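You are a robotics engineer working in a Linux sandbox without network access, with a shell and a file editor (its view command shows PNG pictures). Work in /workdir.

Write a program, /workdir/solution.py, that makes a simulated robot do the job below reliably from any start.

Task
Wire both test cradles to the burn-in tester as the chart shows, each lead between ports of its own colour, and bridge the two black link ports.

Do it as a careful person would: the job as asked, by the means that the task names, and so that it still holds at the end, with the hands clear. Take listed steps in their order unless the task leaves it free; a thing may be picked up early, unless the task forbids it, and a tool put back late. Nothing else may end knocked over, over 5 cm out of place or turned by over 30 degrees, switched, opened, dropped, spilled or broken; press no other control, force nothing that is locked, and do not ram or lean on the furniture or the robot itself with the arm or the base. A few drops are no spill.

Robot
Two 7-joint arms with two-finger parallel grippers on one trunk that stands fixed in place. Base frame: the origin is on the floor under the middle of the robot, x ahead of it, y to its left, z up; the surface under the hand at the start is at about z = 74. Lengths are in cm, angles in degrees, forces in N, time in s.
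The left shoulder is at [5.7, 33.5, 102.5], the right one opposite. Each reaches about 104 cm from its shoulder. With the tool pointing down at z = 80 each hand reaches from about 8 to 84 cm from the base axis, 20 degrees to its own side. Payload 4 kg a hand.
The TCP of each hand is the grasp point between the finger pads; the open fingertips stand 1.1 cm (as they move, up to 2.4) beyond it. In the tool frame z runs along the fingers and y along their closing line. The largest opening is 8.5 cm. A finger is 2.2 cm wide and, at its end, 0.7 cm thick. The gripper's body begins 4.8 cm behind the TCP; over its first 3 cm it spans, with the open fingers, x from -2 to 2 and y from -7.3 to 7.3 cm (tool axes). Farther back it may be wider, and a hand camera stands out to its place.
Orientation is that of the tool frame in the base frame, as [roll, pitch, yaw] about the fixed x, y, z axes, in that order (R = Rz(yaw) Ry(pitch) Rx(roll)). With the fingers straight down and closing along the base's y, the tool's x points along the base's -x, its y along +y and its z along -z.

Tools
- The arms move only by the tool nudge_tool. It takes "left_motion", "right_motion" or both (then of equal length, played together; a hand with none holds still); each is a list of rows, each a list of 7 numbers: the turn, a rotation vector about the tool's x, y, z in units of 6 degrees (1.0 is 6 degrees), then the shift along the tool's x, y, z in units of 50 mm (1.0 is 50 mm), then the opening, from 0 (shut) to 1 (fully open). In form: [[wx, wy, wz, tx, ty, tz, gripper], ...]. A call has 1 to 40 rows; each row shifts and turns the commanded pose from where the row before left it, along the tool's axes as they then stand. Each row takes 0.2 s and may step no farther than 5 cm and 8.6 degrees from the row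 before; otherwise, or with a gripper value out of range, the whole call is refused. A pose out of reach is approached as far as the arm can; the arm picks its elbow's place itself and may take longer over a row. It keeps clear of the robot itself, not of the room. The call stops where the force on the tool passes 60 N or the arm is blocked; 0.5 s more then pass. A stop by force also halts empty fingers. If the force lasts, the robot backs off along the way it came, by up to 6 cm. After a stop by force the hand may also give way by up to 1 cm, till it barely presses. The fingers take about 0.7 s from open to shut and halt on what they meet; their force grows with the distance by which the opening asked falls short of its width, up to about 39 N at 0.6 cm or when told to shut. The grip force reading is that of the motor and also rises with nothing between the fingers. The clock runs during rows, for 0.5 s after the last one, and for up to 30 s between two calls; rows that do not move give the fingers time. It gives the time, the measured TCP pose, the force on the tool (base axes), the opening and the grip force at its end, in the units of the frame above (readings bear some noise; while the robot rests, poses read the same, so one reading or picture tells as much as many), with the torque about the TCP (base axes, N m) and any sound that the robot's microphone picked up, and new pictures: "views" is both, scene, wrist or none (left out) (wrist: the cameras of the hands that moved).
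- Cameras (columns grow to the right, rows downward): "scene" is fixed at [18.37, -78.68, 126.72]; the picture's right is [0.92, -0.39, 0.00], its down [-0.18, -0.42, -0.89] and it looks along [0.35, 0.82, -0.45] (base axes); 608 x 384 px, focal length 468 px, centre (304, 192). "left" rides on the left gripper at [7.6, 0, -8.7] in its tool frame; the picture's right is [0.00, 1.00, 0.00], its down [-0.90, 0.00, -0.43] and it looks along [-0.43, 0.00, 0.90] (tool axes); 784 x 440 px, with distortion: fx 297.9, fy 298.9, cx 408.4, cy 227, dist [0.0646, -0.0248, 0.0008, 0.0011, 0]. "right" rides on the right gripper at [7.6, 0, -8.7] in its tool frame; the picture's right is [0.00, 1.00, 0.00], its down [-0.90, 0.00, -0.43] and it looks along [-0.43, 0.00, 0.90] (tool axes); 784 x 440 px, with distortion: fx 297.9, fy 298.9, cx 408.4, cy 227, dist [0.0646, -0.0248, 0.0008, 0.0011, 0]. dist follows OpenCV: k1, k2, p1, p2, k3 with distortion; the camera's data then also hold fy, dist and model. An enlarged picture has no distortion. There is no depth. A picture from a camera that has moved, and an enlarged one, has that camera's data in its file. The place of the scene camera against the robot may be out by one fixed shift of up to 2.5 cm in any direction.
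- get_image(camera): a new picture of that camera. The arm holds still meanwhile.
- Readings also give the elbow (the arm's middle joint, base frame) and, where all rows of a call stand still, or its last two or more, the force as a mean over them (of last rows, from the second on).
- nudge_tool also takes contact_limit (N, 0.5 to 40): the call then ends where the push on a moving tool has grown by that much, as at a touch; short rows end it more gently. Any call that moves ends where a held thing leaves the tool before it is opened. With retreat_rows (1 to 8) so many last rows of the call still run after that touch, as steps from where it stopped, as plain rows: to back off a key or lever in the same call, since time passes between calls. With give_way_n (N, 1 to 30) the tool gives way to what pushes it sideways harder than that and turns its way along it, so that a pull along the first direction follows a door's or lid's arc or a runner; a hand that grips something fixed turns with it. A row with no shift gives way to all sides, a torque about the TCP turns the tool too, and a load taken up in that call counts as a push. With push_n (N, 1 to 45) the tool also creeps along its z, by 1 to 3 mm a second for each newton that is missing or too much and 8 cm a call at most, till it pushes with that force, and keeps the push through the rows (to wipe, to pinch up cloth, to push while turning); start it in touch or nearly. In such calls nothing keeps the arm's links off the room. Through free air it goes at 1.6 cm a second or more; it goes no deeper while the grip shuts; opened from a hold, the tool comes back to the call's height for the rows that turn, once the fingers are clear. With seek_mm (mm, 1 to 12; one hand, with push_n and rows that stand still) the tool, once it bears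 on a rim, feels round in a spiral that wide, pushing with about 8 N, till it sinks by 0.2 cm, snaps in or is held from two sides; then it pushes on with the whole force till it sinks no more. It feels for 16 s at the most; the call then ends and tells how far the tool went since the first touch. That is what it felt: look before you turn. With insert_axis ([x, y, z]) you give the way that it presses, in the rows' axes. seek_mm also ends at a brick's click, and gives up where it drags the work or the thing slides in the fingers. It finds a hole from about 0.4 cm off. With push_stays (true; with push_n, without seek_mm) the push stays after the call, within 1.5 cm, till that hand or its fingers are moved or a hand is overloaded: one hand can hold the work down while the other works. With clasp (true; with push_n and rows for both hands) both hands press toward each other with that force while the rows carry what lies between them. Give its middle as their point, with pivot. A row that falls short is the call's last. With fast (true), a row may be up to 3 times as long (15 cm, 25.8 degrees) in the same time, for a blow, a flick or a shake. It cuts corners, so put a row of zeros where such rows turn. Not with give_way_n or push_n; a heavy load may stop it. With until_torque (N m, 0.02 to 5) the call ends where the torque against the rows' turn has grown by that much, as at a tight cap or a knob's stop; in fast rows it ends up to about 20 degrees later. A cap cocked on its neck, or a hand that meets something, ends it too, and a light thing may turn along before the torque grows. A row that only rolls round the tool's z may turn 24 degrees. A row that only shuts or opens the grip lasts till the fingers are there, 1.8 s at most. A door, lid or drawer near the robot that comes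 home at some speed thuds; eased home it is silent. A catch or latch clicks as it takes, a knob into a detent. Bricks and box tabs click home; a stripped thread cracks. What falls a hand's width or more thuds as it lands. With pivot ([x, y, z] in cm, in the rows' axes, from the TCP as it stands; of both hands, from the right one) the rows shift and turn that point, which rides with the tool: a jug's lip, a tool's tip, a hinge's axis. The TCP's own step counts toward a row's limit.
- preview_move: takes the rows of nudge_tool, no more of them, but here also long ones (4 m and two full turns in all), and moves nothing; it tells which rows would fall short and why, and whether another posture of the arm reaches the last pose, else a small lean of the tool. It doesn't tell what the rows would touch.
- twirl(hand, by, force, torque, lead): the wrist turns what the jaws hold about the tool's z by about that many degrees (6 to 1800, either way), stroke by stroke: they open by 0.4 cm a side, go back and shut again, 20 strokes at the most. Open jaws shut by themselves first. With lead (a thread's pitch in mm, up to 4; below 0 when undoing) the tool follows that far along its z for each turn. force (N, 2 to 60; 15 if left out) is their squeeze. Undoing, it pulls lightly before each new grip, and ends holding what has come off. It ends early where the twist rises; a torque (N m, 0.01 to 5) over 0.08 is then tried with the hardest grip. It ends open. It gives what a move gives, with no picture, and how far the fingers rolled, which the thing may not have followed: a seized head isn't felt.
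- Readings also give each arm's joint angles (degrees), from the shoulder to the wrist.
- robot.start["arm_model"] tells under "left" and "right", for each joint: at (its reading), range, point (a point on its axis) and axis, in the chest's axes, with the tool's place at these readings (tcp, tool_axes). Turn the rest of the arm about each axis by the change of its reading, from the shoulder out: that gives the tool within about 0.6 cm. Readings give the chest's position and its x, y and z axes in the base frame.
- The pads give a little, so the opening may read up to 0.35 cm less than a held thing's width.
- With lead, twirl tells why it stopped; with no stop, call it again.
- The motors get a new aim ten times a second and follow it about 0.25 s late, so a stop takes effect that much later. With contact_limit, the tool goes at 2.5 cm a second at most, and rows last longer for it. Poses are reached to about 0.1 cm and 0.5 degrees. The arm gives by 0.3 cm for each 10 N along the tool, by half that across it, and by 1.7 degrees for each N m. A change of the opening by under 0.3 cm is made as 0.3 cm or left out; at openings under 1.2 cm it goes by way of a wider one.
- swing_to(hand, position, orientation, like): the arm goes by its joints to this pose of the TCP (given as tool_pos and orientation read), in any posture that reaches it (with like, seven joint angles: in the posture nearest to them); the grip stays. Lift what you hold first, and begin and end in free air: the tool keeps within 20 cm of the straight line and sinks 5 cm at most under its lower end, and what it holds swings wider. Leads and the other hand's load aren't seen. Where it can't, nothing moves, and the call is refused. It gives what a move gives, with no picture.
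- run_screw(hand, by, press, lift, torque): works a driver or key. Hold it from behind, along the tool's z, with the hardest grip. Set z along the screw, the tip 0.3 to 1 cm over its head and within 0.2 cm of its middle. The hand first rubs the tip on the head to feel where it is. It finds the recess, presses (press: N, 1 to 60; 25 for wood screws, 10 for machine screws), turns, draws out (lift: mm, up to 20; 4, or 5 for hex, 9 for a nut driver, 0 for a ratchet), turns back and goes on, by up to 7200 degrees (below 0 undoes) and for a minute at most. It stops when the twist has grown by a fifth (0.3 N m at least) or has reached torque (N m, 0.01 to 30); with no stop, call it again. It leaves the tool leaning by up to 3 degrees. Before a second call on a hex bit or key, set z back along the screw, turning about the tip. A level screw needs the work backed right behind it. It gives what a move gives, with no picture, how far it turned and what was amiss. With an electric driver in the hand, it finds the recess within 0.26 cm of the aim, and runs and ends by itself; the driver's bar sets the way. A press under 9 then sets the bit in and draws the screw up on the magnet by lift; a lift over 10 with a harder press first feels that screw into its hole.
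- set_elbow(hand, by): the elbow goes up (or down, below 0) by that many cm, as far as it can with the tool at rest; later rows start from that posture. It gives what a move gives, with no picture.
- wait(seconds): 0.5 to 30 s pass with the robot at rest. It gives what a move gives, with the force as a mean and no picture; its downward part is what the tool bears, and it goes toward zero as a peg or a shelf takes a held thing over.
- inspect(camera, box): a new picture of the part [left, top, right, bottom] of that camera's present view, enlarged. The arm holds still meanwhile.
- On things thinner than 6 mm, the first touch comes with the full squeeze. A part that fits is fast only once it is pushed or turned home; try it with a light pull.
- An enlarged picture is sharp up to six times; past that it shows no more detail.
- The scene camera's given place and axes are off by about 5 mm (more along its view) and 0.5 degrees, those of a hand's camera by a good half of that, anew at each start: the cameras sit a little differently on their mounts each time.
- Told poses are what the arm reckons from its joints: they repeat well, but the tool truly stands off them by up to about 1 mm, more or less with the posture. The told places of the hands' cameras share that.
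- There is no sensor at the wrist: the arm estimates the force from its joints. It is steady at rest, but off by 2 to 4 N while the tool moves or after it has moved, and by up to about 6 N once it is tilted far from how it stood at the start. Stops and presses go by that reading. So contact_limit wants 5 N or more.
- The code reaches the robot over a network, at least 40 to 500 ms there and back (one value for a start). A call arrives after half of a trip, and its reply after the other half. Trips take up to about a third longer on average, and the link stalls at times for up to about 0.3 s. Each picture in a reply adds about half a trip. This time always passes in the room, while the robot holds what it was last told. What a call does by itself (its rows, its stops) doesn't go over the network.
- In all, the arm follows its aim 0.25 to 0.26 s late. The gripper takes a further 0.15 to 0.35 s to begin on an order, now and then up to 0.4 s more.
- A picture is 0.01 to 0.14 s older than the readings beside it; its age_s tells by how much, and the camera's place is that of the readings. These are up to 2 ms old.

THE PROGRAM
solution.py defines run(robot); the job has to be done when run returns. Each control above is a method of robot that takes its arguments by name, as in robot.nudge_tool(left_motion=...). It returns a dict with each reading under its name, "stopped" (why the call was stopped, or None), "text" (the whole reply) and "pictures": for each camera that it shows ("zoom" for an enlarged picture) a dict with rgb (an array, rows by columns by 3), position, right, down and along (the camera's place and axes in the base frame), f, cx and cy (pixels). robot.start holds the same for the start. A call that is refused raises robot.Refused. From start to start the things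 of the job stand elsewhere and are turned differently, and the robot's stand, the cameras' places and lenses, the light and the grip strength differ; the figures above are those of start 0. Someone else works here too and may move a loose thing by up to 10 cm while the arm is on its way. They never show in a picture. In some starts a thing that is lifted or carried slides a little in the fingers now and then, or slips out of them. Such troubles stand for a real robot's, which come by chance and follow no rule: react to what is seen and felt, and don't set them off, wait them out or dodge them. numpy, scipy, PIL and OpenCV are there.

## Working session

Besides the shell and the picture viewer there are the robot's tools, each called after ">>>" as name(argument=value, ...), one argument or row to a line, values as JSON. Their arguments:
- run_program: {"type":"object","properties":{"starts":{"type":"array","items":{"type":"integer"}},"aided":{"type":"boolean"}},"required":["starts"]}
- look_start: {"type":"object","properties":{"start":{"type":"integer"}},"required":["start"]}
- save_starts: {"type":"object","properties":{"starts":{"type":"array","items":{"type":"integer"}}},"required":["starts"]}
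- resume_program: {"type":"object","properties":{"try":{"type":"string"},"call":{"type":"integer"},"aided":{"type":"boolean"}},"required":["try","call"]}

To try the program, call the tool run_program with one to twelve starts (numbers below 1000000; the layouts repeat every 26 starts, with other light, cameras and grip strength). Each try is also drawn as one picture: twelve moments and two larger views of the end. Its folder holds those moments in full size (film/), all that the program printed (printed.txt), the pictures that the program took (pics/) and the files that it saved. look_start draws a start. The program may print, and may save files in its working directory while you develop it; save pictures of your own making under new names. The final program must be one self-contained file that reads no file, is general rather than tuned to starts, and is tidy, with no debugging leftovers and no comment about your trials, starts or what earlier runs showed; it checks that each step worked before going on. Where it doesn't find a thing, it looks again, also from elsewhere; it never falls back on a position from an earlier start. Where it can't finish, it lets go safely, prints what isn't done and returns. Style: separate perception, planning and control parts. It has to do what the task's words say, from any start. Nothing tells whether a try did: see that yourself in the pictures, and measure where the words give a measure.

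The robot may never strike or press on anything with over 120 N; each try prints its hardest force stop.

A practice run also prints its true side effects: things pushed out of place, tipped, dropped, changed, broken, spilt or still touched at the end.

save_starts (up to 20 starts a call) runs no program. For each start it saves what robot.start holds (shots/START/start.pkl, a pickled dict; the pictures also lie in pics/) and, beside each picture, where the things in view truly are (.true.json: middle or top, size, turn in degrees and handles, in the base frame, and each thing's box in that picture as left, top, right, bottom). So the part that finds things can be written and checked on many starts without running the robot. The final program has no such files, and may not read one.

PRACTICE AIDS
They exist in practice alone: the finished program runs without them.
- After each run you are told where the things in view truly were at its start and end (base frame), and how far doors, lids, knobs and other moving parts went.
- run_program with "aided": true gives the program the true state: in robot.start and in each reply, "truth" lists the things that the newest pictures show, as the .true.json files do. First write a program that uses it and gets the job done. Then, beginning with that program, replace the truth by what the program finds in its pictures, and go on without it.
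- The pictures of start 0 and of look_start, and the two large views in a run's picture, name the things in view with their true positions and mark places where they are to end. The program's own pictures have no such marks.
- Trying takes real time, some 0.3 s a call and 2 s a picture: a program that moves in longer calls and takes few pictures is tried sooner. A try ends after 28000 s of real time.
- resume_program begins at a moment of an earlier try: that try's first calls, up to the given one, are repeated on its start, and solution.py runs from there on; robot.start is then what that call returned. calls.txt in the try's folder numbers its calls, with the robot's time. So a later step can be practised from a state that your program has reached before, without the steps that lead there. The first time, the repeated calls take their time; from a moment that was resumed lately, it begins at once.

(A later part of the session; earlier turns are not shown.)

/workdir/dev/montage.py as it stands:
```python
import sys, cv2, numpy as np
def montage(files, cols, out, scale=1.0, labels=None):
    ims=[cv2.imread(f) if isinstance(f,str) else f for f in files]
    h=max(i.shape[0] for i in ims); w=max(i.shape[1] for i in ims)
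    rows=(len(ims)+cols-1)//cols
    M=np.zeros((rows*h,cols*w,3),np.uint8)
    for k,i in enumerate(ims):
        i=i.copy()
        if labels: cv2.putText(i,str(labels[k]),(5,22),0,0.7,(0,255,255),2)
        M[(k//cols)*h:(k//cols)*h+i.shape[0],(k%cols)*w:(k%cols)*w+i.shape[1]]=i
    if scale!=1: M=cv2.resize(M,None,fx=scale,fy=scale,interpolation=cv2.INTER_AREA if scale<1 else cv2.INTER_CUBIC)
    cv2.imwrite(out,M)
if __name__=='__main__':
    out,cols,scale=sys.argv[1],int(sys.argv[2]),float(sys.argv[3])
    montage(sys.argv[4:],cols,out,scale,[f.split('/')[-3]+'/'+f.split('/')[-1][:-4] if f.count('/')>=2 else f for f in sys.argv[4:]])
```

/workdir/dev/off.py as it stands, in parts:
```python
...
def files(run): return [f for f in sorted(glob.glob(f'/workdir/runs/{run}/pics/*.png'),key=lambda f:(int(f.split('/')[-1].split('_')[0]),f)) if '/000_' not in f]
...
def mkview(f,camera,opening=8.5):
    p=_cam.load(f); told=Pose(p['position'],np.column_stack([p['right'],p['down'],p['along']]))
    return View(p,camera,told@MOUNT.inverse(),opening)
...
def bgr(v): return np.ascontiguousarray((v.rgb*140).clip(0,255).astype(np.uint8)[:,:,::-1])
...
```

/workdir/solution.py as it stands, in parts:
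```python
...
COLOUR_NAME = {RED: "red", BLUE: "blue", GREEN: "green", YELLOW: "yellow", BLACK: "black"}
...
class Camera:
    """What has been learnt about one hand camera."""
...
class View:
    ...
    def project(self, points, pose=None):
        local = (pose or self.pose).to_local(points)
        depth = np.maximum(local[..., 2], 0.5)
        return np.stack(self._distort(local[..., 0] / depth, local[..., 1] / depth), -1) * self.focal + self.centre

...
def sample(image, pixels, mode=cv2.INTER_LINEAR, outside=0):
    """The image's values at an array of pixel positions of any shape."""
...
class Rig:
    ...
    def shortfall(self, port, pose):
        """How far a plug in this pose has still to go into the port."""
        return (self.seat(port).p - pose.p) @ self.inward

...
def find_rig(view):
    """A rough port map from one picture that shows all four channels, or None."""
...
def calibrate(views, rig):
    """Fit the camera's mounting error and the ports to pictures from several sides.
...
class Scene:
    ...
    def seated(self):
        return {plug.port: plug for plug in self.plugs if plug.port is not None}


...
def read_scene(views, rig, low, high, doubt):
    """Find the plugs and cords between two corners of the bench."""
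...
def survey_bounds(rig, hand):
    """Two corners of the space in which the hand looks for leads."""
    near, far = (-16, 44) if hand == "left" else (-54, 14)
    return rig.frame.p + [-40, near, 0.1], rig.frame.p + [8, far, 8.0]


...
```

View /workdir/runs/038_start300/film.png

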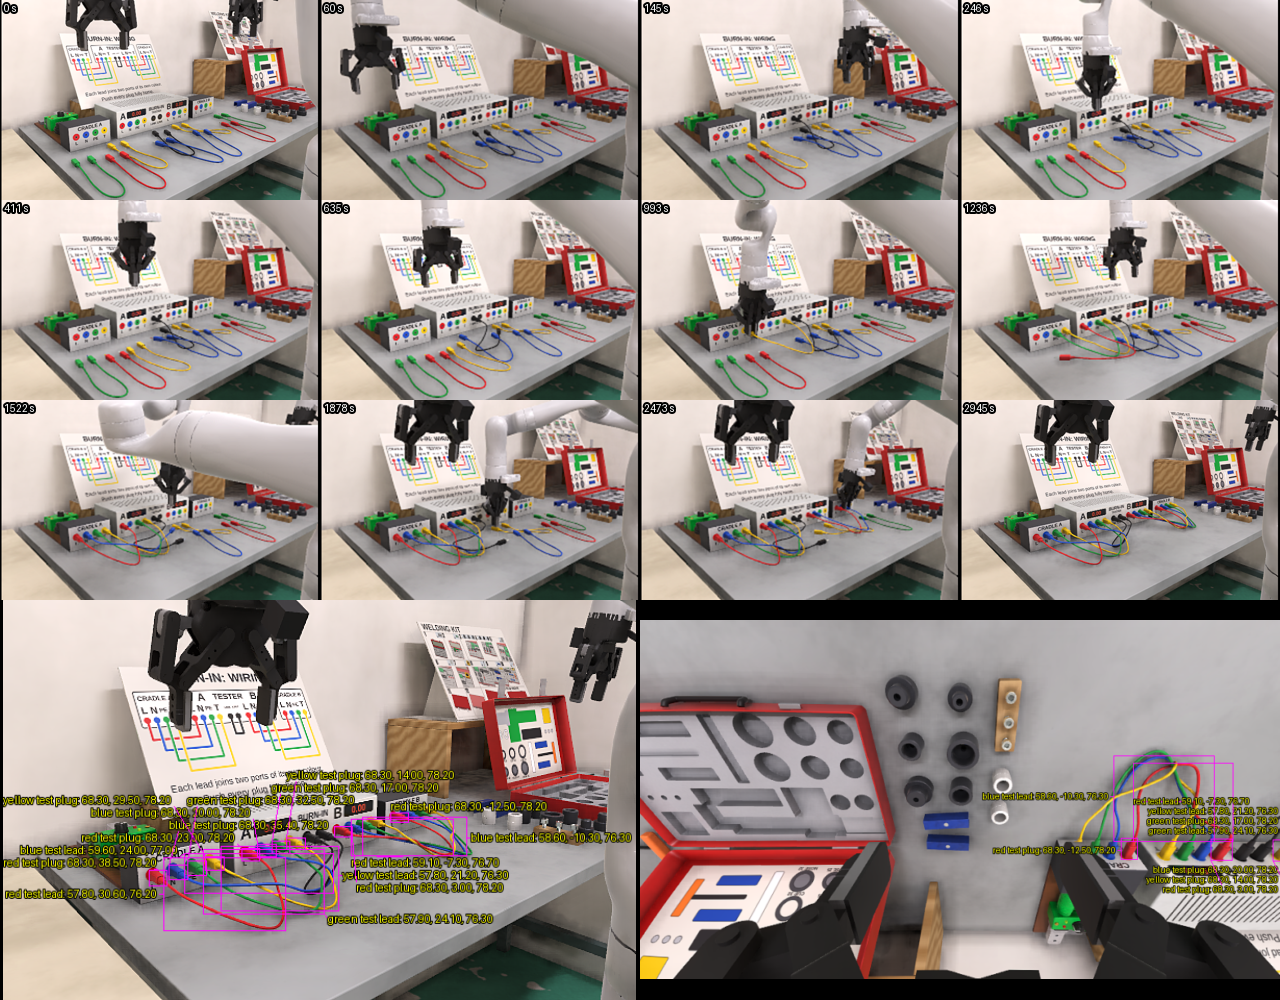

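>>> run_program(
  starts=[183,193,171,173,174,175,176,177,181,221,232,326],
)

```text
start 183: the program ran to its end; ended at 2035 s after 833 calls; force stops 0; side effects: none; picture: runs/039_start183/film.png
truly, at the start (base frame, cm): red test lead middle [36.6, 32.7, 74.3]; red test plug middle [48.4, 34.1, 74.6], turned -93.0 degrees; red test plug middle [47.4, 30.2, 74.6], turned -93.0 degrees; blue test lead middle [39.5, 17.0, 74.3]; blue test plug middle [51.4, 18.2, 74.6], turned -94.0 degrees; blue test plug middle [50.3, 14.2, 74.6], turned -94.0 degrees; green test lead middle [34.8, 42.4, 74.3]; green test plug middle [46.7, 42.7, 74.6], turned -98.0 degrees; green test plug middle [45.3, 38.8, 74.6], turned -98.0 degrees; yellow test lead middle [43.6, 25.3, 74.3]; yellow test plug middle [55.2, 27.8, 74.6], turned -87.0 degrees; yellow test plug middle [54.6, 23.7, 74.6], turned -87.0 degrees; red test lead middle [38.0, -15.1, 74.3]; red test plug middle [49.8, -13.3, 74.6], turned -91.0 degrees; red test plug middle [48.9, -17.3, 74.6], turned -91.0 degrees; blue test lead middle [35.6, 2.4, 74.3]
truly, at the end (base frame, cm): red test lead middle [47.8, 30.6, 76.3]; red test plug middle [58.3, 38.5, 78.2], turned -90.0 degrees; red test plug middle [58.3, 23.0, 78.2], turned -90.0 degrees; blue test lead middle [47.9, 27.1, 76.6]; blue test plug middle [58.3, 35.5, 78.2], turned -90.0 degrees; blue test plug middle [58.3, 20.0, 78.2], turned -90.0 degrees; green test lead middle [47.7, 25.2, 76.5]; green test plug middle [58.3, 32.5, 78.2], turned -90.0 degrees; green test plug middle [58.3, 17.0, 78.2], turned -90.0 degrees; yellow test lead middle [47.8, 21.9, 76.2]; yellow test plug middle [58.3, 29.5, 78.2], turned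 -90.0 degrees; yellow test plug middle [58.3, 14.0, 78.2], turned -91.0 degrees; red test lead middle [47.9, -5.8, 76.2]; red test plug middle [58.3, 3.0, 78.2], turned -90.0 degrees; red test plug middle [58.3, -12.5, 78.2], turned -90.0 degrees; blue test lead middle [47.8, -7.0, 76.4]
Looking again for the blue plug: the plug has turned in the fingers.
Looking again for the yellow plug: the plug would not come out again.
All nine leads are plugged in.

start 193: the program ran to its end; ended at 2818 s after 1092 calls; force stops 0; side effects: none; picture: runs/039_start193/film.png
truly, at the start (base frame, cm): red test lead middle [41.4, 37.2, 74.3]; red test plug middle [53.1, 39.6, 74.6], turned -88.0 degrees; red test plug middle [52.4, 35.5, 74.6], turned -88.0 degrees; blue test lead middle [45.8, 20.7, 74.3]; blue test plug middle [57.5, 22.8, 74.6], turned -89.0 degrees; blue test plug middle [56.7, 18.8, 74.6], turned -89.0 degrees; green test lead middle [43.7, 44.9, 74.3]; green test plug middle [55.3, 47.5, 74.6], turned -87.0 degrees; green test plug middle [54.7, 43.4, 74.6], turned -87.0 degrees; yellow test lead middle [41.4, 30.6, 74.3]; yellow test plug middle [53.3, 30.3, 74.6], turned -101.0 degrees; yellow test plug middle [51.7, 26.5, 74.6], turned -101.0 degrees; red test lead middle [38.1, -9.8, 74.3]; red test plug middle [50.0, -8.5, 74.6], turned -93.0 degrees; red test plug middle [48.9, -12.4, 74.6], turned -93.0 degrees; blue test lead middle [42.1, 3.0, 74.3]
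truly, at the end (base frame, cm): red test lead middle [52.7, 35.6, 76.4]; red test plug middle [63.3, 43.5, 78.2], turned -90.0 degrees; red test plug middle [63.3, 28.0, 78.2], turned -90.0 degrees; blue test lead middle [53.3, 30.5, 76.3]; blue test plug middle [63.3, 40.5, 78.2], turned -89.0 degrees; blue test plug middle [63.3, 25.0, 78.2], turned -90.0 degrees; green test lead middle [52.8, 29.4, 76.5]; green test plug middle [63.3, 37.5, 78.2], turned -90.0 degrees; green test plug middle [63.3, 22.0, 78.2], turned -90.0 degrees; yellow test lead middle [53.0, 27.7, 76.1]; yellow test plug middle [63.3, 34.5, 78.2], turned -90.0 degrees; yellow test plug middle [63.3, 19.0, 78.2], turned -90.0 degrees; red test lead middle [52.8, -0.9, 76.4]; red test plug middle [63.3, 7.9, 78.2], turned -88.0 degrees; red test plug middle [63.3, -7.5, 78.2], turned -90.0 degrees; blue test lead middle [52.8, -2.2, 76.5]
Looking again for the blue plug: the fingers did not shut on the plug alone.
Looking again for the blue plug: the plug is not where it was.
All nine leads are plugged in.

start 171: the program ran to its end; ended at 2098 s after 827 calls; force stops 0; side effects: none; picture: runs/039_start171/film.png
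truly, at the start (base frame, cm): red test lead middle [47.3, 27.6, 74.3]; red test plug middle [59.0, 28.9, 74.6], turned -91.0 degrees; red test plug middle [58.1, 24.9, 74.6], turned -95.0 degrees; blue test lead middle [48.9, 13.3, 74.3]; blue test plug middle [60.7, 12.6, 74.6], turned -103.0 degrees; blue test plug middle [59.1, 8.9, 74.6], turned -103.0 degrees; green test lead middle [45.9, 39.3, 74.3]; green test plug middle [57.6, 37.1, 74.6], turned -110.0 degrees; green test plug middle [55.5, 33.6, 74.6], turned -110.0 degrees; yellow test lead middle [41.8, 21.7, 74.3]; yellow test plug middle [53.2, 21.0, 74.6], turned -106.0 degrees; yellow test plug middle [52.4, 17.0, 74.6], turned -106.0 degrees; red test lead middle [50.6, -21.8, 74.3]; red test plug middle [61.9, -18.1, 74.6], turned -81.0 degrees; red test plug middle [61.7, -22.2, 74.6], turned -81.0 degrees; blue test lead middle [50.4, -5.6, 74.3]
truly, at the end (base frame, cm): red test lead middle [57.8, 25.5, 76.3]; red test plug middle [68.3, 33.5, 78.2], turned -90.0 degrees; red test plug middle [68.3, 18.0, 78.2], turned -90.0 degrees; blue test lead middle [57.8, 22.7, 76.4]; blue test plug middle [68.3, 30.5, 78.2], turned -90.0 degrees; blue test plug middle [68.3, 15.0, 78.2], turned -90.0 degrees; green test lead middle [57.7, 19.6, 76.6]; green test plug middle [68.3, 27.5, 78.2], turned -90.0 degrees; green test plug middle [68.3, 12.0, 78.2], turned -90.0 degrees; yellow test lead middle [57.8, 16.6, 76.5]; yellow test plug middle [68.3, 24.5, 78.2], turned -90.0 degrees; yellow test plug middle [68.3, 9.0, 78.2], turned -91.0 degrees; red test lead middle [58.9, -12.9, 76.7]; red test plug middle [68.3, -2.0, 78.2], turned -89.0 degrees; red test plug middle [68.3, -17.5,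 78.2], turned -90.0 degrees; blue test lead middle [58.3, -14.2, 76.4]
Looking again for the yellow plug: the plug is not where it was.
Looking again for the yellow plug: the fingers came down on something.
Looking again for the yellow plug: something is in the way of the fingers.
All nine leads are plugged in.

start 173: the program ran to its end; ended at 1671 s after 727 calls; force stops 0; side effects: none; picture: runs/039_start173/film.png
truly, at the start (base frame, cm): red test lead middle [40.6, 20.2, 74.3]; red test plug middle [52.0, 23.6, 74.6], turned -83.0 degrees; red test plug middle [51.7, 19.5, 74.6], turned -83.0 degrees; blue test lead middle [44.5, 5.6, 74.3]; blue test plug middle [56.2, 7.9, 74.6], turned -88.0 degrees; blue test plug middle [55.5, 3.9, 74.6], turned -88.0 degrees; green test lead middle [41.1, 28.5, 74.3]; green test plug middle [52.2, 32.7, 74.6], turned -79.0 degrees; green test plug middle [52.2, 28.6, 74.6], turned -79.0 degrees; yellow test lead middle [41.2, 12.1, 74.3]; yellow test plug middle [52.6, 15.4, 74.6], turned -83.0 degrees; yellow test plug middle [52.3, 11.4, 74.6], turned -83.0 degrees; red test lead middle [36.4, -24.5, 74.3]; red test plug middle [48.2, -23.2, 74.6], turned -93.0 degrees; red test plug middle [47.2, -27.2, 74.6], turned -93.0 degrees; blue test lead middle [42.1, -8.1, 74.3]
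truly, at the end (base frame, cm): red test lead middle [52.8, 20.5, 76.3]; red test plug middle [63.3, 28.5, 78.2], turned -90.0 degrees; red test plug middle [63.3, 13.0, 78.2], turned -90.0 degrees; blue test lead middle [52.8, 16.9, 76.6]; blue test plug middle [63.3, 25.5, 78.2], turned -90.0 degrees; blue test plug middle [63.3, 10.0, 78.2], turned -90.0 degrees; green test lead middle [52.7, 15.1, 76.5]; green test plug middle [63.3, 22.5, 78.2], turned -90.0 degrees; green test plug middle [63.3, 7.0, 78.2], turned -90.0 degrees; yellow test lead middle [52.8, 12.0, 76.2]; yellow test plug middle [63.3, 19.5, 78.2], turned -90.0 degrees; yellow test plug middle [63.3, 4.0, 78.2], turned -91.0 degrees; red test lead middle [52.7, -15.0, 76.7]; red test plug middle [63.3, -7.0, 78.2], turned -90.0 degrees; red test plug middle [63.3, -22.5, 78.2], turned -90.0 degrees; blue test lead middle [52.8, -18.1, 76.4]
Looking again for the red plug: the plug was held back on the way.
Looking again for the red plug: the plug is not where it was.
All nine leads are plugged in.

start 174: the program ran to its end; ended at 1837 s after 771 calls; force stops 0; side effects: none; picture: runs/039_start174/film.png
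truly, at the start (base frame, cm): red test lead middle [37.1, 21.7, 74.3]; red test plug middle [48.8, 24.0, 74.6], turned -88.0 degrees; red test plug middle [48.1, 20.0, 74.6], turned -88.0 degrees; blue test lead middle [38.5, 5.4, 74.3]; blue test plug middle [50.0, 8.5, 74.6], turned -84.0 degrees; blue test plug middle [49.6, 4.5, 74.6], turned -84.0 degrees; green test lead middle [43.0, 30.6, 74.3]; green test plug middle [54.7, 32.5, 74.6], turned -90.0 degrees; green test plug middle [53.9, 28.5, 74.6], turned -90.0 degrees; yellow test lead middle [47.0, 16.5, 74.3]; yellow test plug middle [58.2, 20.9, 74.6], turned -82.0 degrees; yellow test plug middle [58.0, 16.8, 74.6], turned -82.0 degrees; red test lead middle [36.8, -22.3, 74.3]; red test plug middle [48.8, -23.0, 74.6], turned -102.0 degrees; red test plug middle [46.9, -26.8, 74.7], turned -105.0 degrees; blue test lead middle [41.4, -8.3, 74.3]
truly, at the end (base frame, cm): red test lead middle [52.7, 20.5, 76.6]; red test plug middle [63.3, 28.5, 78.2], turned -90.0 degrees; red test plug middle [63.3, 13.0, 78.2], turned -90.0 degrees; blue test lead middle [53.0, 16.5, 76.5]; blue test plug middle [63.3, 25.5, 78.2], turned -89.0 degrees; blue test plug middle [63.3, 10.0, 78.2], turned -90.0 degrees; green test lead middle [52.7, 14.6, 76.5]; green test plug middle [63.3, 22.5, 78.2], turned -90.0 degrees; green test plug middle [63.3, 7.0, 78.2], turned -90.0 degrees; yellow test lead middle [53.0, 13.1, 76.2]; yellow test plug middle [63.3, 19.5, 78.2], turned -90.0 degrees; yellow test plug middle [63.3, 4.0, 78.2], turned -91.0 degrees; red test lead middle [52.8, -14.6, 76.5]; red test plug middle [63.3, -7.0, 78.2], turned -90.0 degrees; red test plug middle [63.3, -22.5, 78.2],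 turned -90.0 degrees; blue test lead middle [52.8, -17.9, 76.3]
Looking again for the red plug: the plug is not where it was.
All nine leads are plugged in.

start 175: the program ran to its end; ended at 1725 s after 663 calls; force stops 0; side effects: none; picture: runs/039_start175/film.png
truly, at the start (base frame, cm): red test lead middle [47.5, 26.3, 74.3]; red test plug middle [59.2, 28.3, 74.6], turned -90.0 degrees; red test plug middle [58.4, 24.3, 74.6], turned -90.0 degrees; blue test lead middle [45.9, 11.0, 74.3]; blue test plug middle [57.6, 12.9, 74.6], turned -90.0 degrees; blue test plug middle [56.8, 8.9, 74.6], turned -90.0 degrees; green test lead middle [42.5, 40.0, 74.3]; green test plug middle [54.0, 36.8, 74.6], turned -115.0 degrees; green test plug middle [51.5, 33.5, 74.6], turned -115.0 degrees; yellow test lead middle [47.4, 19.4, 74.3]; yellow test plug middle [59.2, 20.7, 74.6], turned -93.0 degrees; yellow test plug middle [58.1, 16.8, 74.6], turned -93.0 degrees; red test lead middle [47.9, -23.3, 74.4]; red test plug middle [60.0, -18.2, 74.6], turned -73.0 degrees; red test plug middle [57.4, -22.9, 74.7], turned -67.0 degrees; blue test lead middle [47.3, -2.7, 74.3]
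truly, at the end (base frame, cm): red test lead middle [57.8, 25.5, 76.3]; red test plug middle [68.3, 33.5, 78.2], turned -90.0 degrees; red test plug middle [68.3, 18.0, 78.2], turned -90.0 degrees; blue test lead middle [57.8, 22.0, 76.6]; blue test plug middle [68.3, 30.5, 78.2], turned -90.0 degrees; blue test plug middle [68.3, 15.0, 78.2], turned -90.0 degrees; green test lead middle [57.7, 20.2, 76.5]; green test plug middle [68.3, 27.5, 78.2], turned -90.0 degrees; green test plug middle [68.3, 12.0, 78.2], turned -90.0 degrees; yellow test lead middle [57.8, 17.0, 76.2]; yellow test plug middle [68.3, 24.5, 78.2], turned -90.0 degrees; yellow test plug middle [68.3, 9.0, 78.2], turned -91.0 degrees; red test lead middle [58.8, -11.2, 76.9]; red test plug middle [68.3, -2.0, 78.2], turned -90.0 degrees; red test plug middle [68.3, -17.5, 78.2], turned -90.0 degrees; blue test lead middle [58.5, -11.7, 77.2]
All nine leads are plugged in.

start 176: the program ran to its end; ended at 1855 s after 795 calls; force stops 0; side effects: none; picture: runs/039_start176/film.png
truly, at the start (base frame, cm): red test lead middle [46.8, 32.1, 74.3]; red test plug middle [58.5, 33.7, 74.6], turned -92.0 degrees; red test plug middle [57.7, 29.7, 74.6], turned -92.0 degrees; blue test lead middle [46.0, 16.4, 74.4]; blue test plug middle [57.4, 16.7, 74.6], turned -96.0 degrees; blue test plug middle [57.1, 13.5, 74.6], turned -94.0 degrees; green test lead middle [38.7, 37.1, 74.2]; green test plug middle [49.9, 41.1, 74.6], turned -75.0 degrees; green test plug middle [49.4, 38.1, 74.6], turned -76.0 degrees; yellow test lead middle [47.6, 21.7, 74.3]; yellow test plug middle [59.1, 26.2, 74.6], turned -81.0 degrees; yellow test plug middle [58.6, 18.0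, 74.6], turned -96.0 degrees; red test lead middle [44.2, -16.8, 74.3]; red test plug middle [55.5, -13.3, 74.6], turned -82.0 degrees; red test plug middle [55.3, -17.4, 74.6], turned -82.0 degrees; blue test lead middle [45.8, 1.0, 74.3]
truly, at the end (base frame, cm): red test lead middle [57.8, 30.7, 76.3]; red test plug middle [68.3, 38.5, 78.2], turned -90.0 degrees; red test plug middle [68.3, 23.0, 78.2], turned -90.0 degrees; blue test lead middle [60.2, 26.0, 77.2]; blue test plug middle [68.3, 20.0, 78.2], turned -90.0 degrees; blue test plug middle [68.3, 35.4, 78.2], turned -89.0 degrees; green test lead middle [58.3, 22.9, 76.4]; green test plug middle [68.3, 32.5, 78.2], turned -90.0 degrees; green test plug middle [68.3, 17.0, 78.2], turned -90.0 degrees; yellow test lead middle [57.8, 21.6, 76.1]; yellow test plug middle [68.3, 29.5, 78.2], turned -90.0 degrees; yellow test plug middle [68.3, 14.0, 78.2], turned -90.0 degrees; red test lead middle [58.0, -6.0, 76.4]; red test plug middle [68.3, 3.0, 78.2], turned -90.0 degrees; red test plug middle [68.3, -12.5, 78.2], turned -90.0 degrees; blue test lead middle [58.0, -6.4, 76.0]
Looking again for the green plug: the plug slipped out.
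All nine leads are plugged in.

start 177: the program ran to its end; ended at 2085 s after 902 calls; force stops 0; side effects: none; picture: runs/039_start177/film.png
truly, at the start (base frame, cm): red test lead middle [48.1, 25.7, 74.3]; red test plug middle [59.6, 28.7, 74.6], turned -85.0 degrees; red test plug middle [59.2, 24.6, 74.6], turned -85.0 degrees; blue test lead middle [38.7, 11.0, 74.3]; blue test plug middle [50.3, 13.7, 74.6], turned -86.0 degrees; blue test plug middle [49.8, 9.6, 74.6], turned -86.0 degrees; green test lead middle [45.0, 36.2, 74.3]; green test plug middle [56.7, 37.9, 74.6], turned -91.0 degrees; green test plug middle [55.8, 33.9, 74.6], turned -91.0 degrees; yellow test lead middle [49.9, 16.5, 74.3]; yellow test plug middle [58.7, 12.7, 74.6], turned -96.0 degrees; yellow test plug middle [57.5, 8.7, 74.6], turned -96.0 degrees; red test lead middle [43.9, -18.4, 74.3]; red test plug middle [55.8, -17.5, 74.6], turned -95.0 degrees; red test plug middle [54.6, -21.4, 74.6], turned -95.0 degrees; blue test lead middle [44.1, -3.7, 74.3]
truly, at the end (base frame, cm): red test lead middle [52.8, 25.4, 76.2]; red test plug middle [63.3, 33.5, 78.2], turned -90.0 degrees; red test plug middle [63.3, 18.0, 78.2], turned -90.0 degrees; blue test lead middle [53.5, 21.2, 76.5]; blue test plug middle [63.3, 30.5, 78.2], turned -90.0 degrees; blue test plug middle [63.3, 15.0, 78.2], turned -90.0 degrees; green test lead middle [52.8, 18.9, 76.5]; green test plug middle [63.3, 27.5, 78.2], turned -90.0 degrees; green test plug middle [63.3, 12.0, 78.2], turned -90.0 degrees; yellow test lead middle [54.5, 18.1, 75.9]; yellow test plug middle [63.3, 24.5, 78.2], turned -90.0 degrees; yellow test plug middle [63.3, 9.0, 78.2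], turned -90.0 degrees; red test lead middle [53.4, -12.0, 76.3]; red test plug middle [63.3, -2.0, 78.2], turned -89.0 degrees; red test plug middle [63.3, -17.5, 78.2], turned -90.0 degrees; blue test lead middle [53.0, -13.3, 76.2]
Looking again for the blue plug: the plug would not come out again.
Looking again for the blue plug: the fingers did not shut on the plug alone.
All nine leads are plugged in.

start 181: the program ran to its end; ended at 1886 s after 754 calls; force stops 0; side effects: none; picture: runs/039_start181/film.png
truly, at the start (base frame, cm): red test lead middle [51.4, 26.9, 74.3]; red test plug middle [63.1, 29.1, 74.6], turned -89.0 degrees; red test plug middle [62.3, 25.1, 74.6], turned -89.0 degrees; blue test lead middle [48.9, 13.6, 74.3]; blue test plug middle [60.8, 13.9, 74.6], turned -99.0 degrees; blue test plug middle [59.4, 10.0, 74.6], turned -99.0 degrees; green test lead middle [49.2, 37.2, 74.3]; green test plug middle [61.1, 38.1, 74.6], turned -96.0 degrees; green test plug middle [59.9, 34.2, 74.6], turned -96.0 degrees; yellow test lead middle [48.3, 19.7, 74.3]; yellow test plug middle [60.0, 22.1, 74.6], turned -87.0 degrees; yellow test plug middle [59.3, 18.0, 74.6], turned -87.0 degrees; red test lead middle [53.2, -15.6, 74.3]; red test plug middle [64.5, -17.9, 74.6], turned -107.0 degrees; red test plug middle [62.6, -21.5, 74.6], turned -107.0 degrees; blue test lead middle [48.1, -5.6, 74.3]
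truly, at the end (base frame, cm): red test lead middle [57.8, 25.6, 76.3]; red test plug middle [68.4, 33.5, 78.2], turned -90.0 degrees; red test plug middle [68.3, 18.0, 78.2], turned -90.0 degrees; blue test lead middle [57.9, 22.1, 76.6]; blue test plug middle [68.3, 30.5, 78.2], turned -90.0 degrees; blue test plug middle [68.3, 15.0, 78.2], turned -90.0 degrees; green test lead middle [57.7, 20.2, 76.4]; green test plug middle [68.3, 27.5, 78.2], turned -90.0 degrees; green test plug middle [68.3, 12.0, 78.2], turned -90.0 degrees; yellow test lead middle [57.8, 16.7, 76.2]; yellow test plug middle [68.3, 24.5, 78.2], turned -90.0 degrees; yellow test plug middle [68.3, 9.0, 78.2], turned -90.0 degrees; red test lead middle [57.9, -10.7, 76.3]; red test plug middle [68.3, -2.0, 78.2], turned -90.0 degrees; red test plug middle [68.3, -17.5, 78.2], turned -90.0 degrees; blue test lead middle [57.8, -11.9, 76.3]
All nine leads are plugged in.

start 221: the program ran to its end; ended at 2071 s after 911 calls; force stops 0; side effects: none; picture: runs/039_start221/film.png
truly, at the start (base frame, cm): red test lead middle [50.9, 32.4, 74.3]; red test plug middle [62.8, 33.3, 74.6], turned -95.0 degrees; red test plug middle [61.7, 29.4, 74.6], turned -95.0 degrees; blue test lead middle [43.0, 16.5, 74.3]; blue test plug middle [54.5, 20.6, 74.6], turned -78.0 degrees; blue test plug middle [54.1, 14.9, 74.6], turned -87.0 degrees; green test lead middle [40.5, 37.5, 74.3]; green test plug middle [51.7, 41.5, 74.6], turned -80.0 degrees; green test plug middle [51.6, 37.4, 74.6], turned -80.0 degrees; yellow test lead middle [52.7, 19.9, 74.3]; yellow test plug middle [64.3, 22.7, 74.6], turned -87.0 degrees; yellow test plug middle [63.6, 18.8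, 74.6], turned -85.0 degrees; red test lead middle [46.1, -14.5, 74.3]; red test plug middle [57.9, -13.6, 74.6], turned -95.0 degrees; red test plug middle [56.8, -17.5, 74.6], turned -95.0 degrees; blue test lead middle [52.4, 0.9, 74.3]
truly, at the end (base frame, cm): red test lead middle [57.8, 30.5, 76.3]; red test plug middle [68.3, 38.5, 78.2], turned -90.0 degrees; red test plug middle [68.3, 23.0, 78.2], turned -90.0 degrees; blue test lead middle [57.7, 27.6, 76.4]; blue test plug middle [68.3, 35.5, 78.2], turned -90.0 degrees; blue test plug middle [68.3, 20.0, 78.2], turned -90.0 degrees; green test lead middle [57.7, 24.6, 76.5]; green test plug middle [68.3, 32.5, 78.2], turned -90.0 degrees; green test plug middle [68.3, 17.0, 78.2], turned -90.0 degrees; yellow test lead middle [57.8, 21.8, 76.1]; yellow test plug middle [68.3, 29.5, 78.2], turned -90.0 degrees; yellow test plug middle [68.3, 14.0, 78.2], turned -90.0 degrees; red test lead middle [58.5, -7.3, 76.7]; red test plug middle [68.3, 3.0, 78.2], turned -89.0 degrees; red test plug middle [68.3, -12.5, 78.2], turned -90.0 degrees; blue test lead middle [58.1, -8.3, 76.2]
All nine leads are plugged in.

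start 232: the program ran to its end; ended at 2282 s after 987 calls; force stops 0; side effects: none; picture: runs/039_start232/film.png
truly, at the start (base frame, cm): red test lead middle [41.3, 34.3, 74.3]; red test plug middle [53.2, 33.4, 74.6], turned -104.0 degrees; red test plug middle [51.4, 29.7, 74.6], turned -104.0 degrees; blue test lead middle [47.7, 17.5, 74.5]; blue test plug middle [59.8, 17.7, 74.7], turned -101.0 degrees; blue test plug middle [57.5, 11.9, 74.7], turned -107.0 degrees; green test lead middle [53.4, 38.7, 74.3]; green test plug middle [64.6, 42.7, 74.6], turned -80.0 degrees; green test plug middle [64.5, 38.6, 74.6], turned -80.0 degrees; yellow test lead middle [50.5, 19.3, 74.3]; yellow test plug middle [59.3, 27.4, 74.6], turned -58.0 degrees; yellow test plug middle [60.8, 23.6, 74.6], turned -57.0 degrees; red test lead middle [45.1, -13.0, 74.4]; red test plug middle [56.3, -13.8, 74.6], turned -104.0 degrees; red test plug middle [56.1, -16.6, 74.6], turned -102.0 degrees; blue test lead middle [46.7, -0.4, 74.3]
truly, at the end (base frame, cm): red test lead middle [57.8, 30.6, 76.3]; red test plug middle [68.3, 38.5, 78.2], turned -90.0 degrees; red test plug middle [68.3, 23.0, 78.2], turned -90.0 degrees; blue test lead middle [58.4, 25.6, 76.7]; blue test plug middle [68.3, 35.5, 78.2], turned -89.0 degrees; blue test plug middle [68.3, 20.0, 78.2], turned 90.0 degrees; green test lead middle [57.8, 24.5, 76.4]; green test plug middle [68.3, 32.5, 78.2], turned -90.0 degrees; green test plug middle [68.3, 17.0, 78.2], turned -90.0 degrees; yellow test lead middle [57.9, 22.4, 76.4]; yellow test plug middle [68.3, 29.5, 78.2], turned -90.0 degrees; yellow test plug middle [68.3, 14.0, 78.2], turned -91.0 degrees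; red test lead middle [57.8, -4.9, 76.3]; red test plug middle [68.3, 3.0, 78.2], turned -90.0 degrees; red test plug middle [68.3, -12.5, 78.2], turned -90.0 degrees; blue test lead middle [57.7, -7.9, 76.4]
Looking again for the blue plug: the plug is not where it was.
Looking again for the red plug: the plug was held back on the way.
All nine leads are plugged in.

start 326: the program ran to its end; ended at 2724 s after 1080 calls; force stops 1, the hardest at 60 N; side effects: none; picture: runs/039_start326/film.png
truly, at the start (base frame, cm): red test lead middle [46.3, 32.7, 74.3]; red test plug middle [58.1, 34.5, 74.6], turned -91.0 degrees; red test plug middle [57.2, 30.5, 74.6], turned -91.0 degrees; blue test lead middle [45.7, 13.9, 74.4]; blue test plug middle [56.9, 17.9, 74.7], turned -79.0 degrees; blue test plug middle [56.8, 13.7, 74.7], turned -81.0 degrees; green test lead middle [49.6, 41.2, 74.3]; green test plug middle [61.4, 42.6, 74.6], turned -93.0 degrees; green test plug middle [60.4, 38.6, 74.6], turned -93.0 degrees; yellow test lead middle [53.0, 27.1, 74.3]; yellow test plug middle [64.7, 30.1, 74.6], turned -91.0 degrees; yellow test plug middle [63.8, 26.1, 74.6], turned -91.0 degrees; red test lead middle [43.5, -12.5, 74.3]; red test plug middle [55.4, -12.4, 74.6], turned -99.0 degrees; red test plug middle [54.0, -16.3, 74.6], turned -99.0 degrees; blue test lead middle [44.5, 3.9, 74.3]
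truly, at the end (base frame, cm): red test lead middle [58.0, 29.7, 76.1]; red test plug middle [68.3, 38.5, 78.2], turned -90.0 degrees; red test plug middle [68.3, 23.0, 78.2], turned -90.0 degrees; blue test lead middle [59.9, 23.9, 77.1]; blue test plug middle [68.3, 35.5, 78.2], turned -89.0 degrees; blue test plug middle [68.3, 20.0, 78.2], turned -90.0 degrees; green test lead middle [57.6, 24.7, 77.3]; green test plug middle [68.3, 32.5, 78.2], turned -90.0 degrees; green test plug middle [68.3, 17.0, 78.2], turned -90.0 degrees; yellow test lead middle [59.8, 22.5, 76.4]; yellow test plug middle [68.3, 14.0, 78.2], turned -91.0 degrees; yellow test plug middle [68.3, 29.5, 78.2], turned -90.0 degrees; red test lead middle [57.8, -5.3, 76.4]; red test plug middle [68.3, 3.0, 78.2], turned -89.0 degrees; red test plug middle [68.3, -12.5, 78.2], turned -90.0 degrees; blue test lead middle [57.9, -7.9, 76.3]
All nine leads are plugged in.
```

```bash
cd /workdir/dev; cmp ../solution.py ../runs/039_start326/solution.py && echo same file; cat > t59.py <<'E'
from off import *
import multiprocessing as mp
def one(n):
    F=files(n); L=[f for f in F if 'left' in f.split('/')[-1]]; Rr=[f for f in F if 'right' in f.split('/')[-1]]
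    rough=find_rig(mkview(L[0],Camera())); cam=Camera()
    e,rig,sup=calibrate([mkview(f,cam) for f in Rr[:8]],rough); cam.mount_error=e
    vs=[mkview(f,cam) for f in Rr[-6:]]; sc=read_scene(vs,rig,*survey_bounds(rig,'right'),0)
    txt=' '.join('%d:%s'%(k,'%+.2f'%rig.shortfall(k,sc.seated[k].pose) if k in sc.seated else 'MISSING') for k in range(8,18))
    res=10.5; xs=rig.frame.p[0]+np.arange(1.5,-21,-1/res); ys=rig.frame.p[1]+np.arange(4.5,-33,-1/res); X,Y=np.meshgrid(xs,ys,indexing='ij'); P=np.stack([X,Y,np.full_like(X,rig.table+4.2)],-1)
    v=min(vs,key=lambda v:np.linalg.norm(v.pose.p[:2]-rig.frame.p[:2]-[-13,-14]))
    return n,txt,[(COLOUR_NAME[p.colour],round(float(p.quality),2)) for p in sc.loose],np.ascontiguousarray(sample(bgr(v),v.project(P)))
with mp.Pool(2) as p: res=p.map(one,[d.split('/')[-1] for d in sorted(glob.glob('/workdir/runs/039_*'))],1)
for r in res: print(r[0][4:],r[1],r[2])
montage([r[3] for r in res],4,'/workdir/view/m1.png',1,[r[0][9:] for r in res])
E
OMP_NUM_THREADS=1 python t59.py
```

```text
same file
start171 8:+0.00 9:-0.02 10:+0.04 11:+0.02 12:-0.02 13:+0.06 14:+0.02 15:+0.06 16:+0.00 17:+0.06 []
start173 8:+0.00 9:-0.02 10:+0.06 11:+0.04 12:+0.00 13:+0.10 14:+0.06 15:+0.04 16:-0.02 17:+0.08 []
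start174 8:-0.06 9:-0.06 10:+0.02 11:-0.02 12:-0.04 13:+0.06 14:+0.02 15:+0.02 16:+0.00 17:+0.06 []
start175 8:+0.00 9:+0.00 10:+0.04 11:+0.04 12:+0.00 13:+0.08 14:+0.06 15:+0.04 16:+0.00 17:+0.12 []
start176 8:-0.02 9:+0.00 10:+0.00 11:+0.02 12:-0.02 13:+0.08 14:+0.04 15:+0.02 16:+0.02 17:+0.08 []
start177 8:+0.02 9:+0.02 10:+0.10 11:+0.12 12:+0.08 13:+0.12 14:+0.06 15:+0.08 16:+0.08 17:+0.10 []
start181 8:-0.08 9:-0.04 10:+0.04 11:+0.04 12:+0.00 13:+0.08 14:+0.08 15:+0.08 16:+0.02 17:+0.12 []
start183 8:-0.02 9:+0.00 10:+0.02 11:+0.02 12:+0.02 13:+0.06 14:+0.06 15:+0.06 16:+0.02 17:+0.08 []
start193 8:+0.02 9:+0.04 10:+0.06 11:+0.02 12:+0.02 13:+0.10 14:+0.04 15:+0.04 16:-0.02 17:+0.10 []
start221 8:-0.06 9:-0.04 10:+0.00 11:+0.06 12:+0.02 13:+0.10 14:+0.04 15:+0.08 16:+0.02 17:+0.08 []
start232 8:+0.00 9:+0.00 10:+0.04 11:+0.02 12:+0.00 13:+0.08 14:+0.00 15:+0.04 16:+0.02 17:+0.08 []
start326 8:+0.02 9:+0.02 10:+0.04 11:+0.02 12:+0.02 13:+0.06 14:+0.06 15:+0.06 16:+0.06 17:+0.12 []
```

View /workdir/view/m1.png

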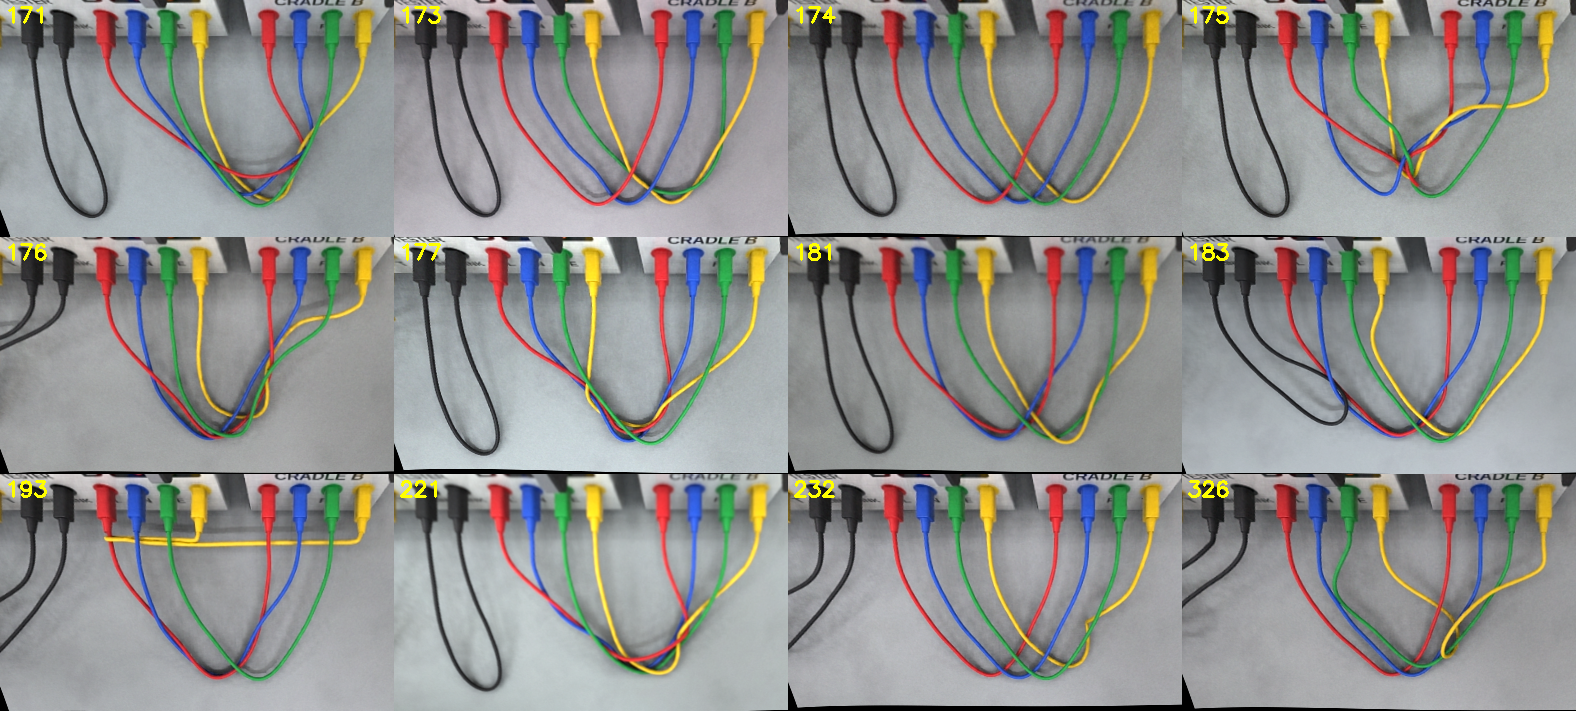

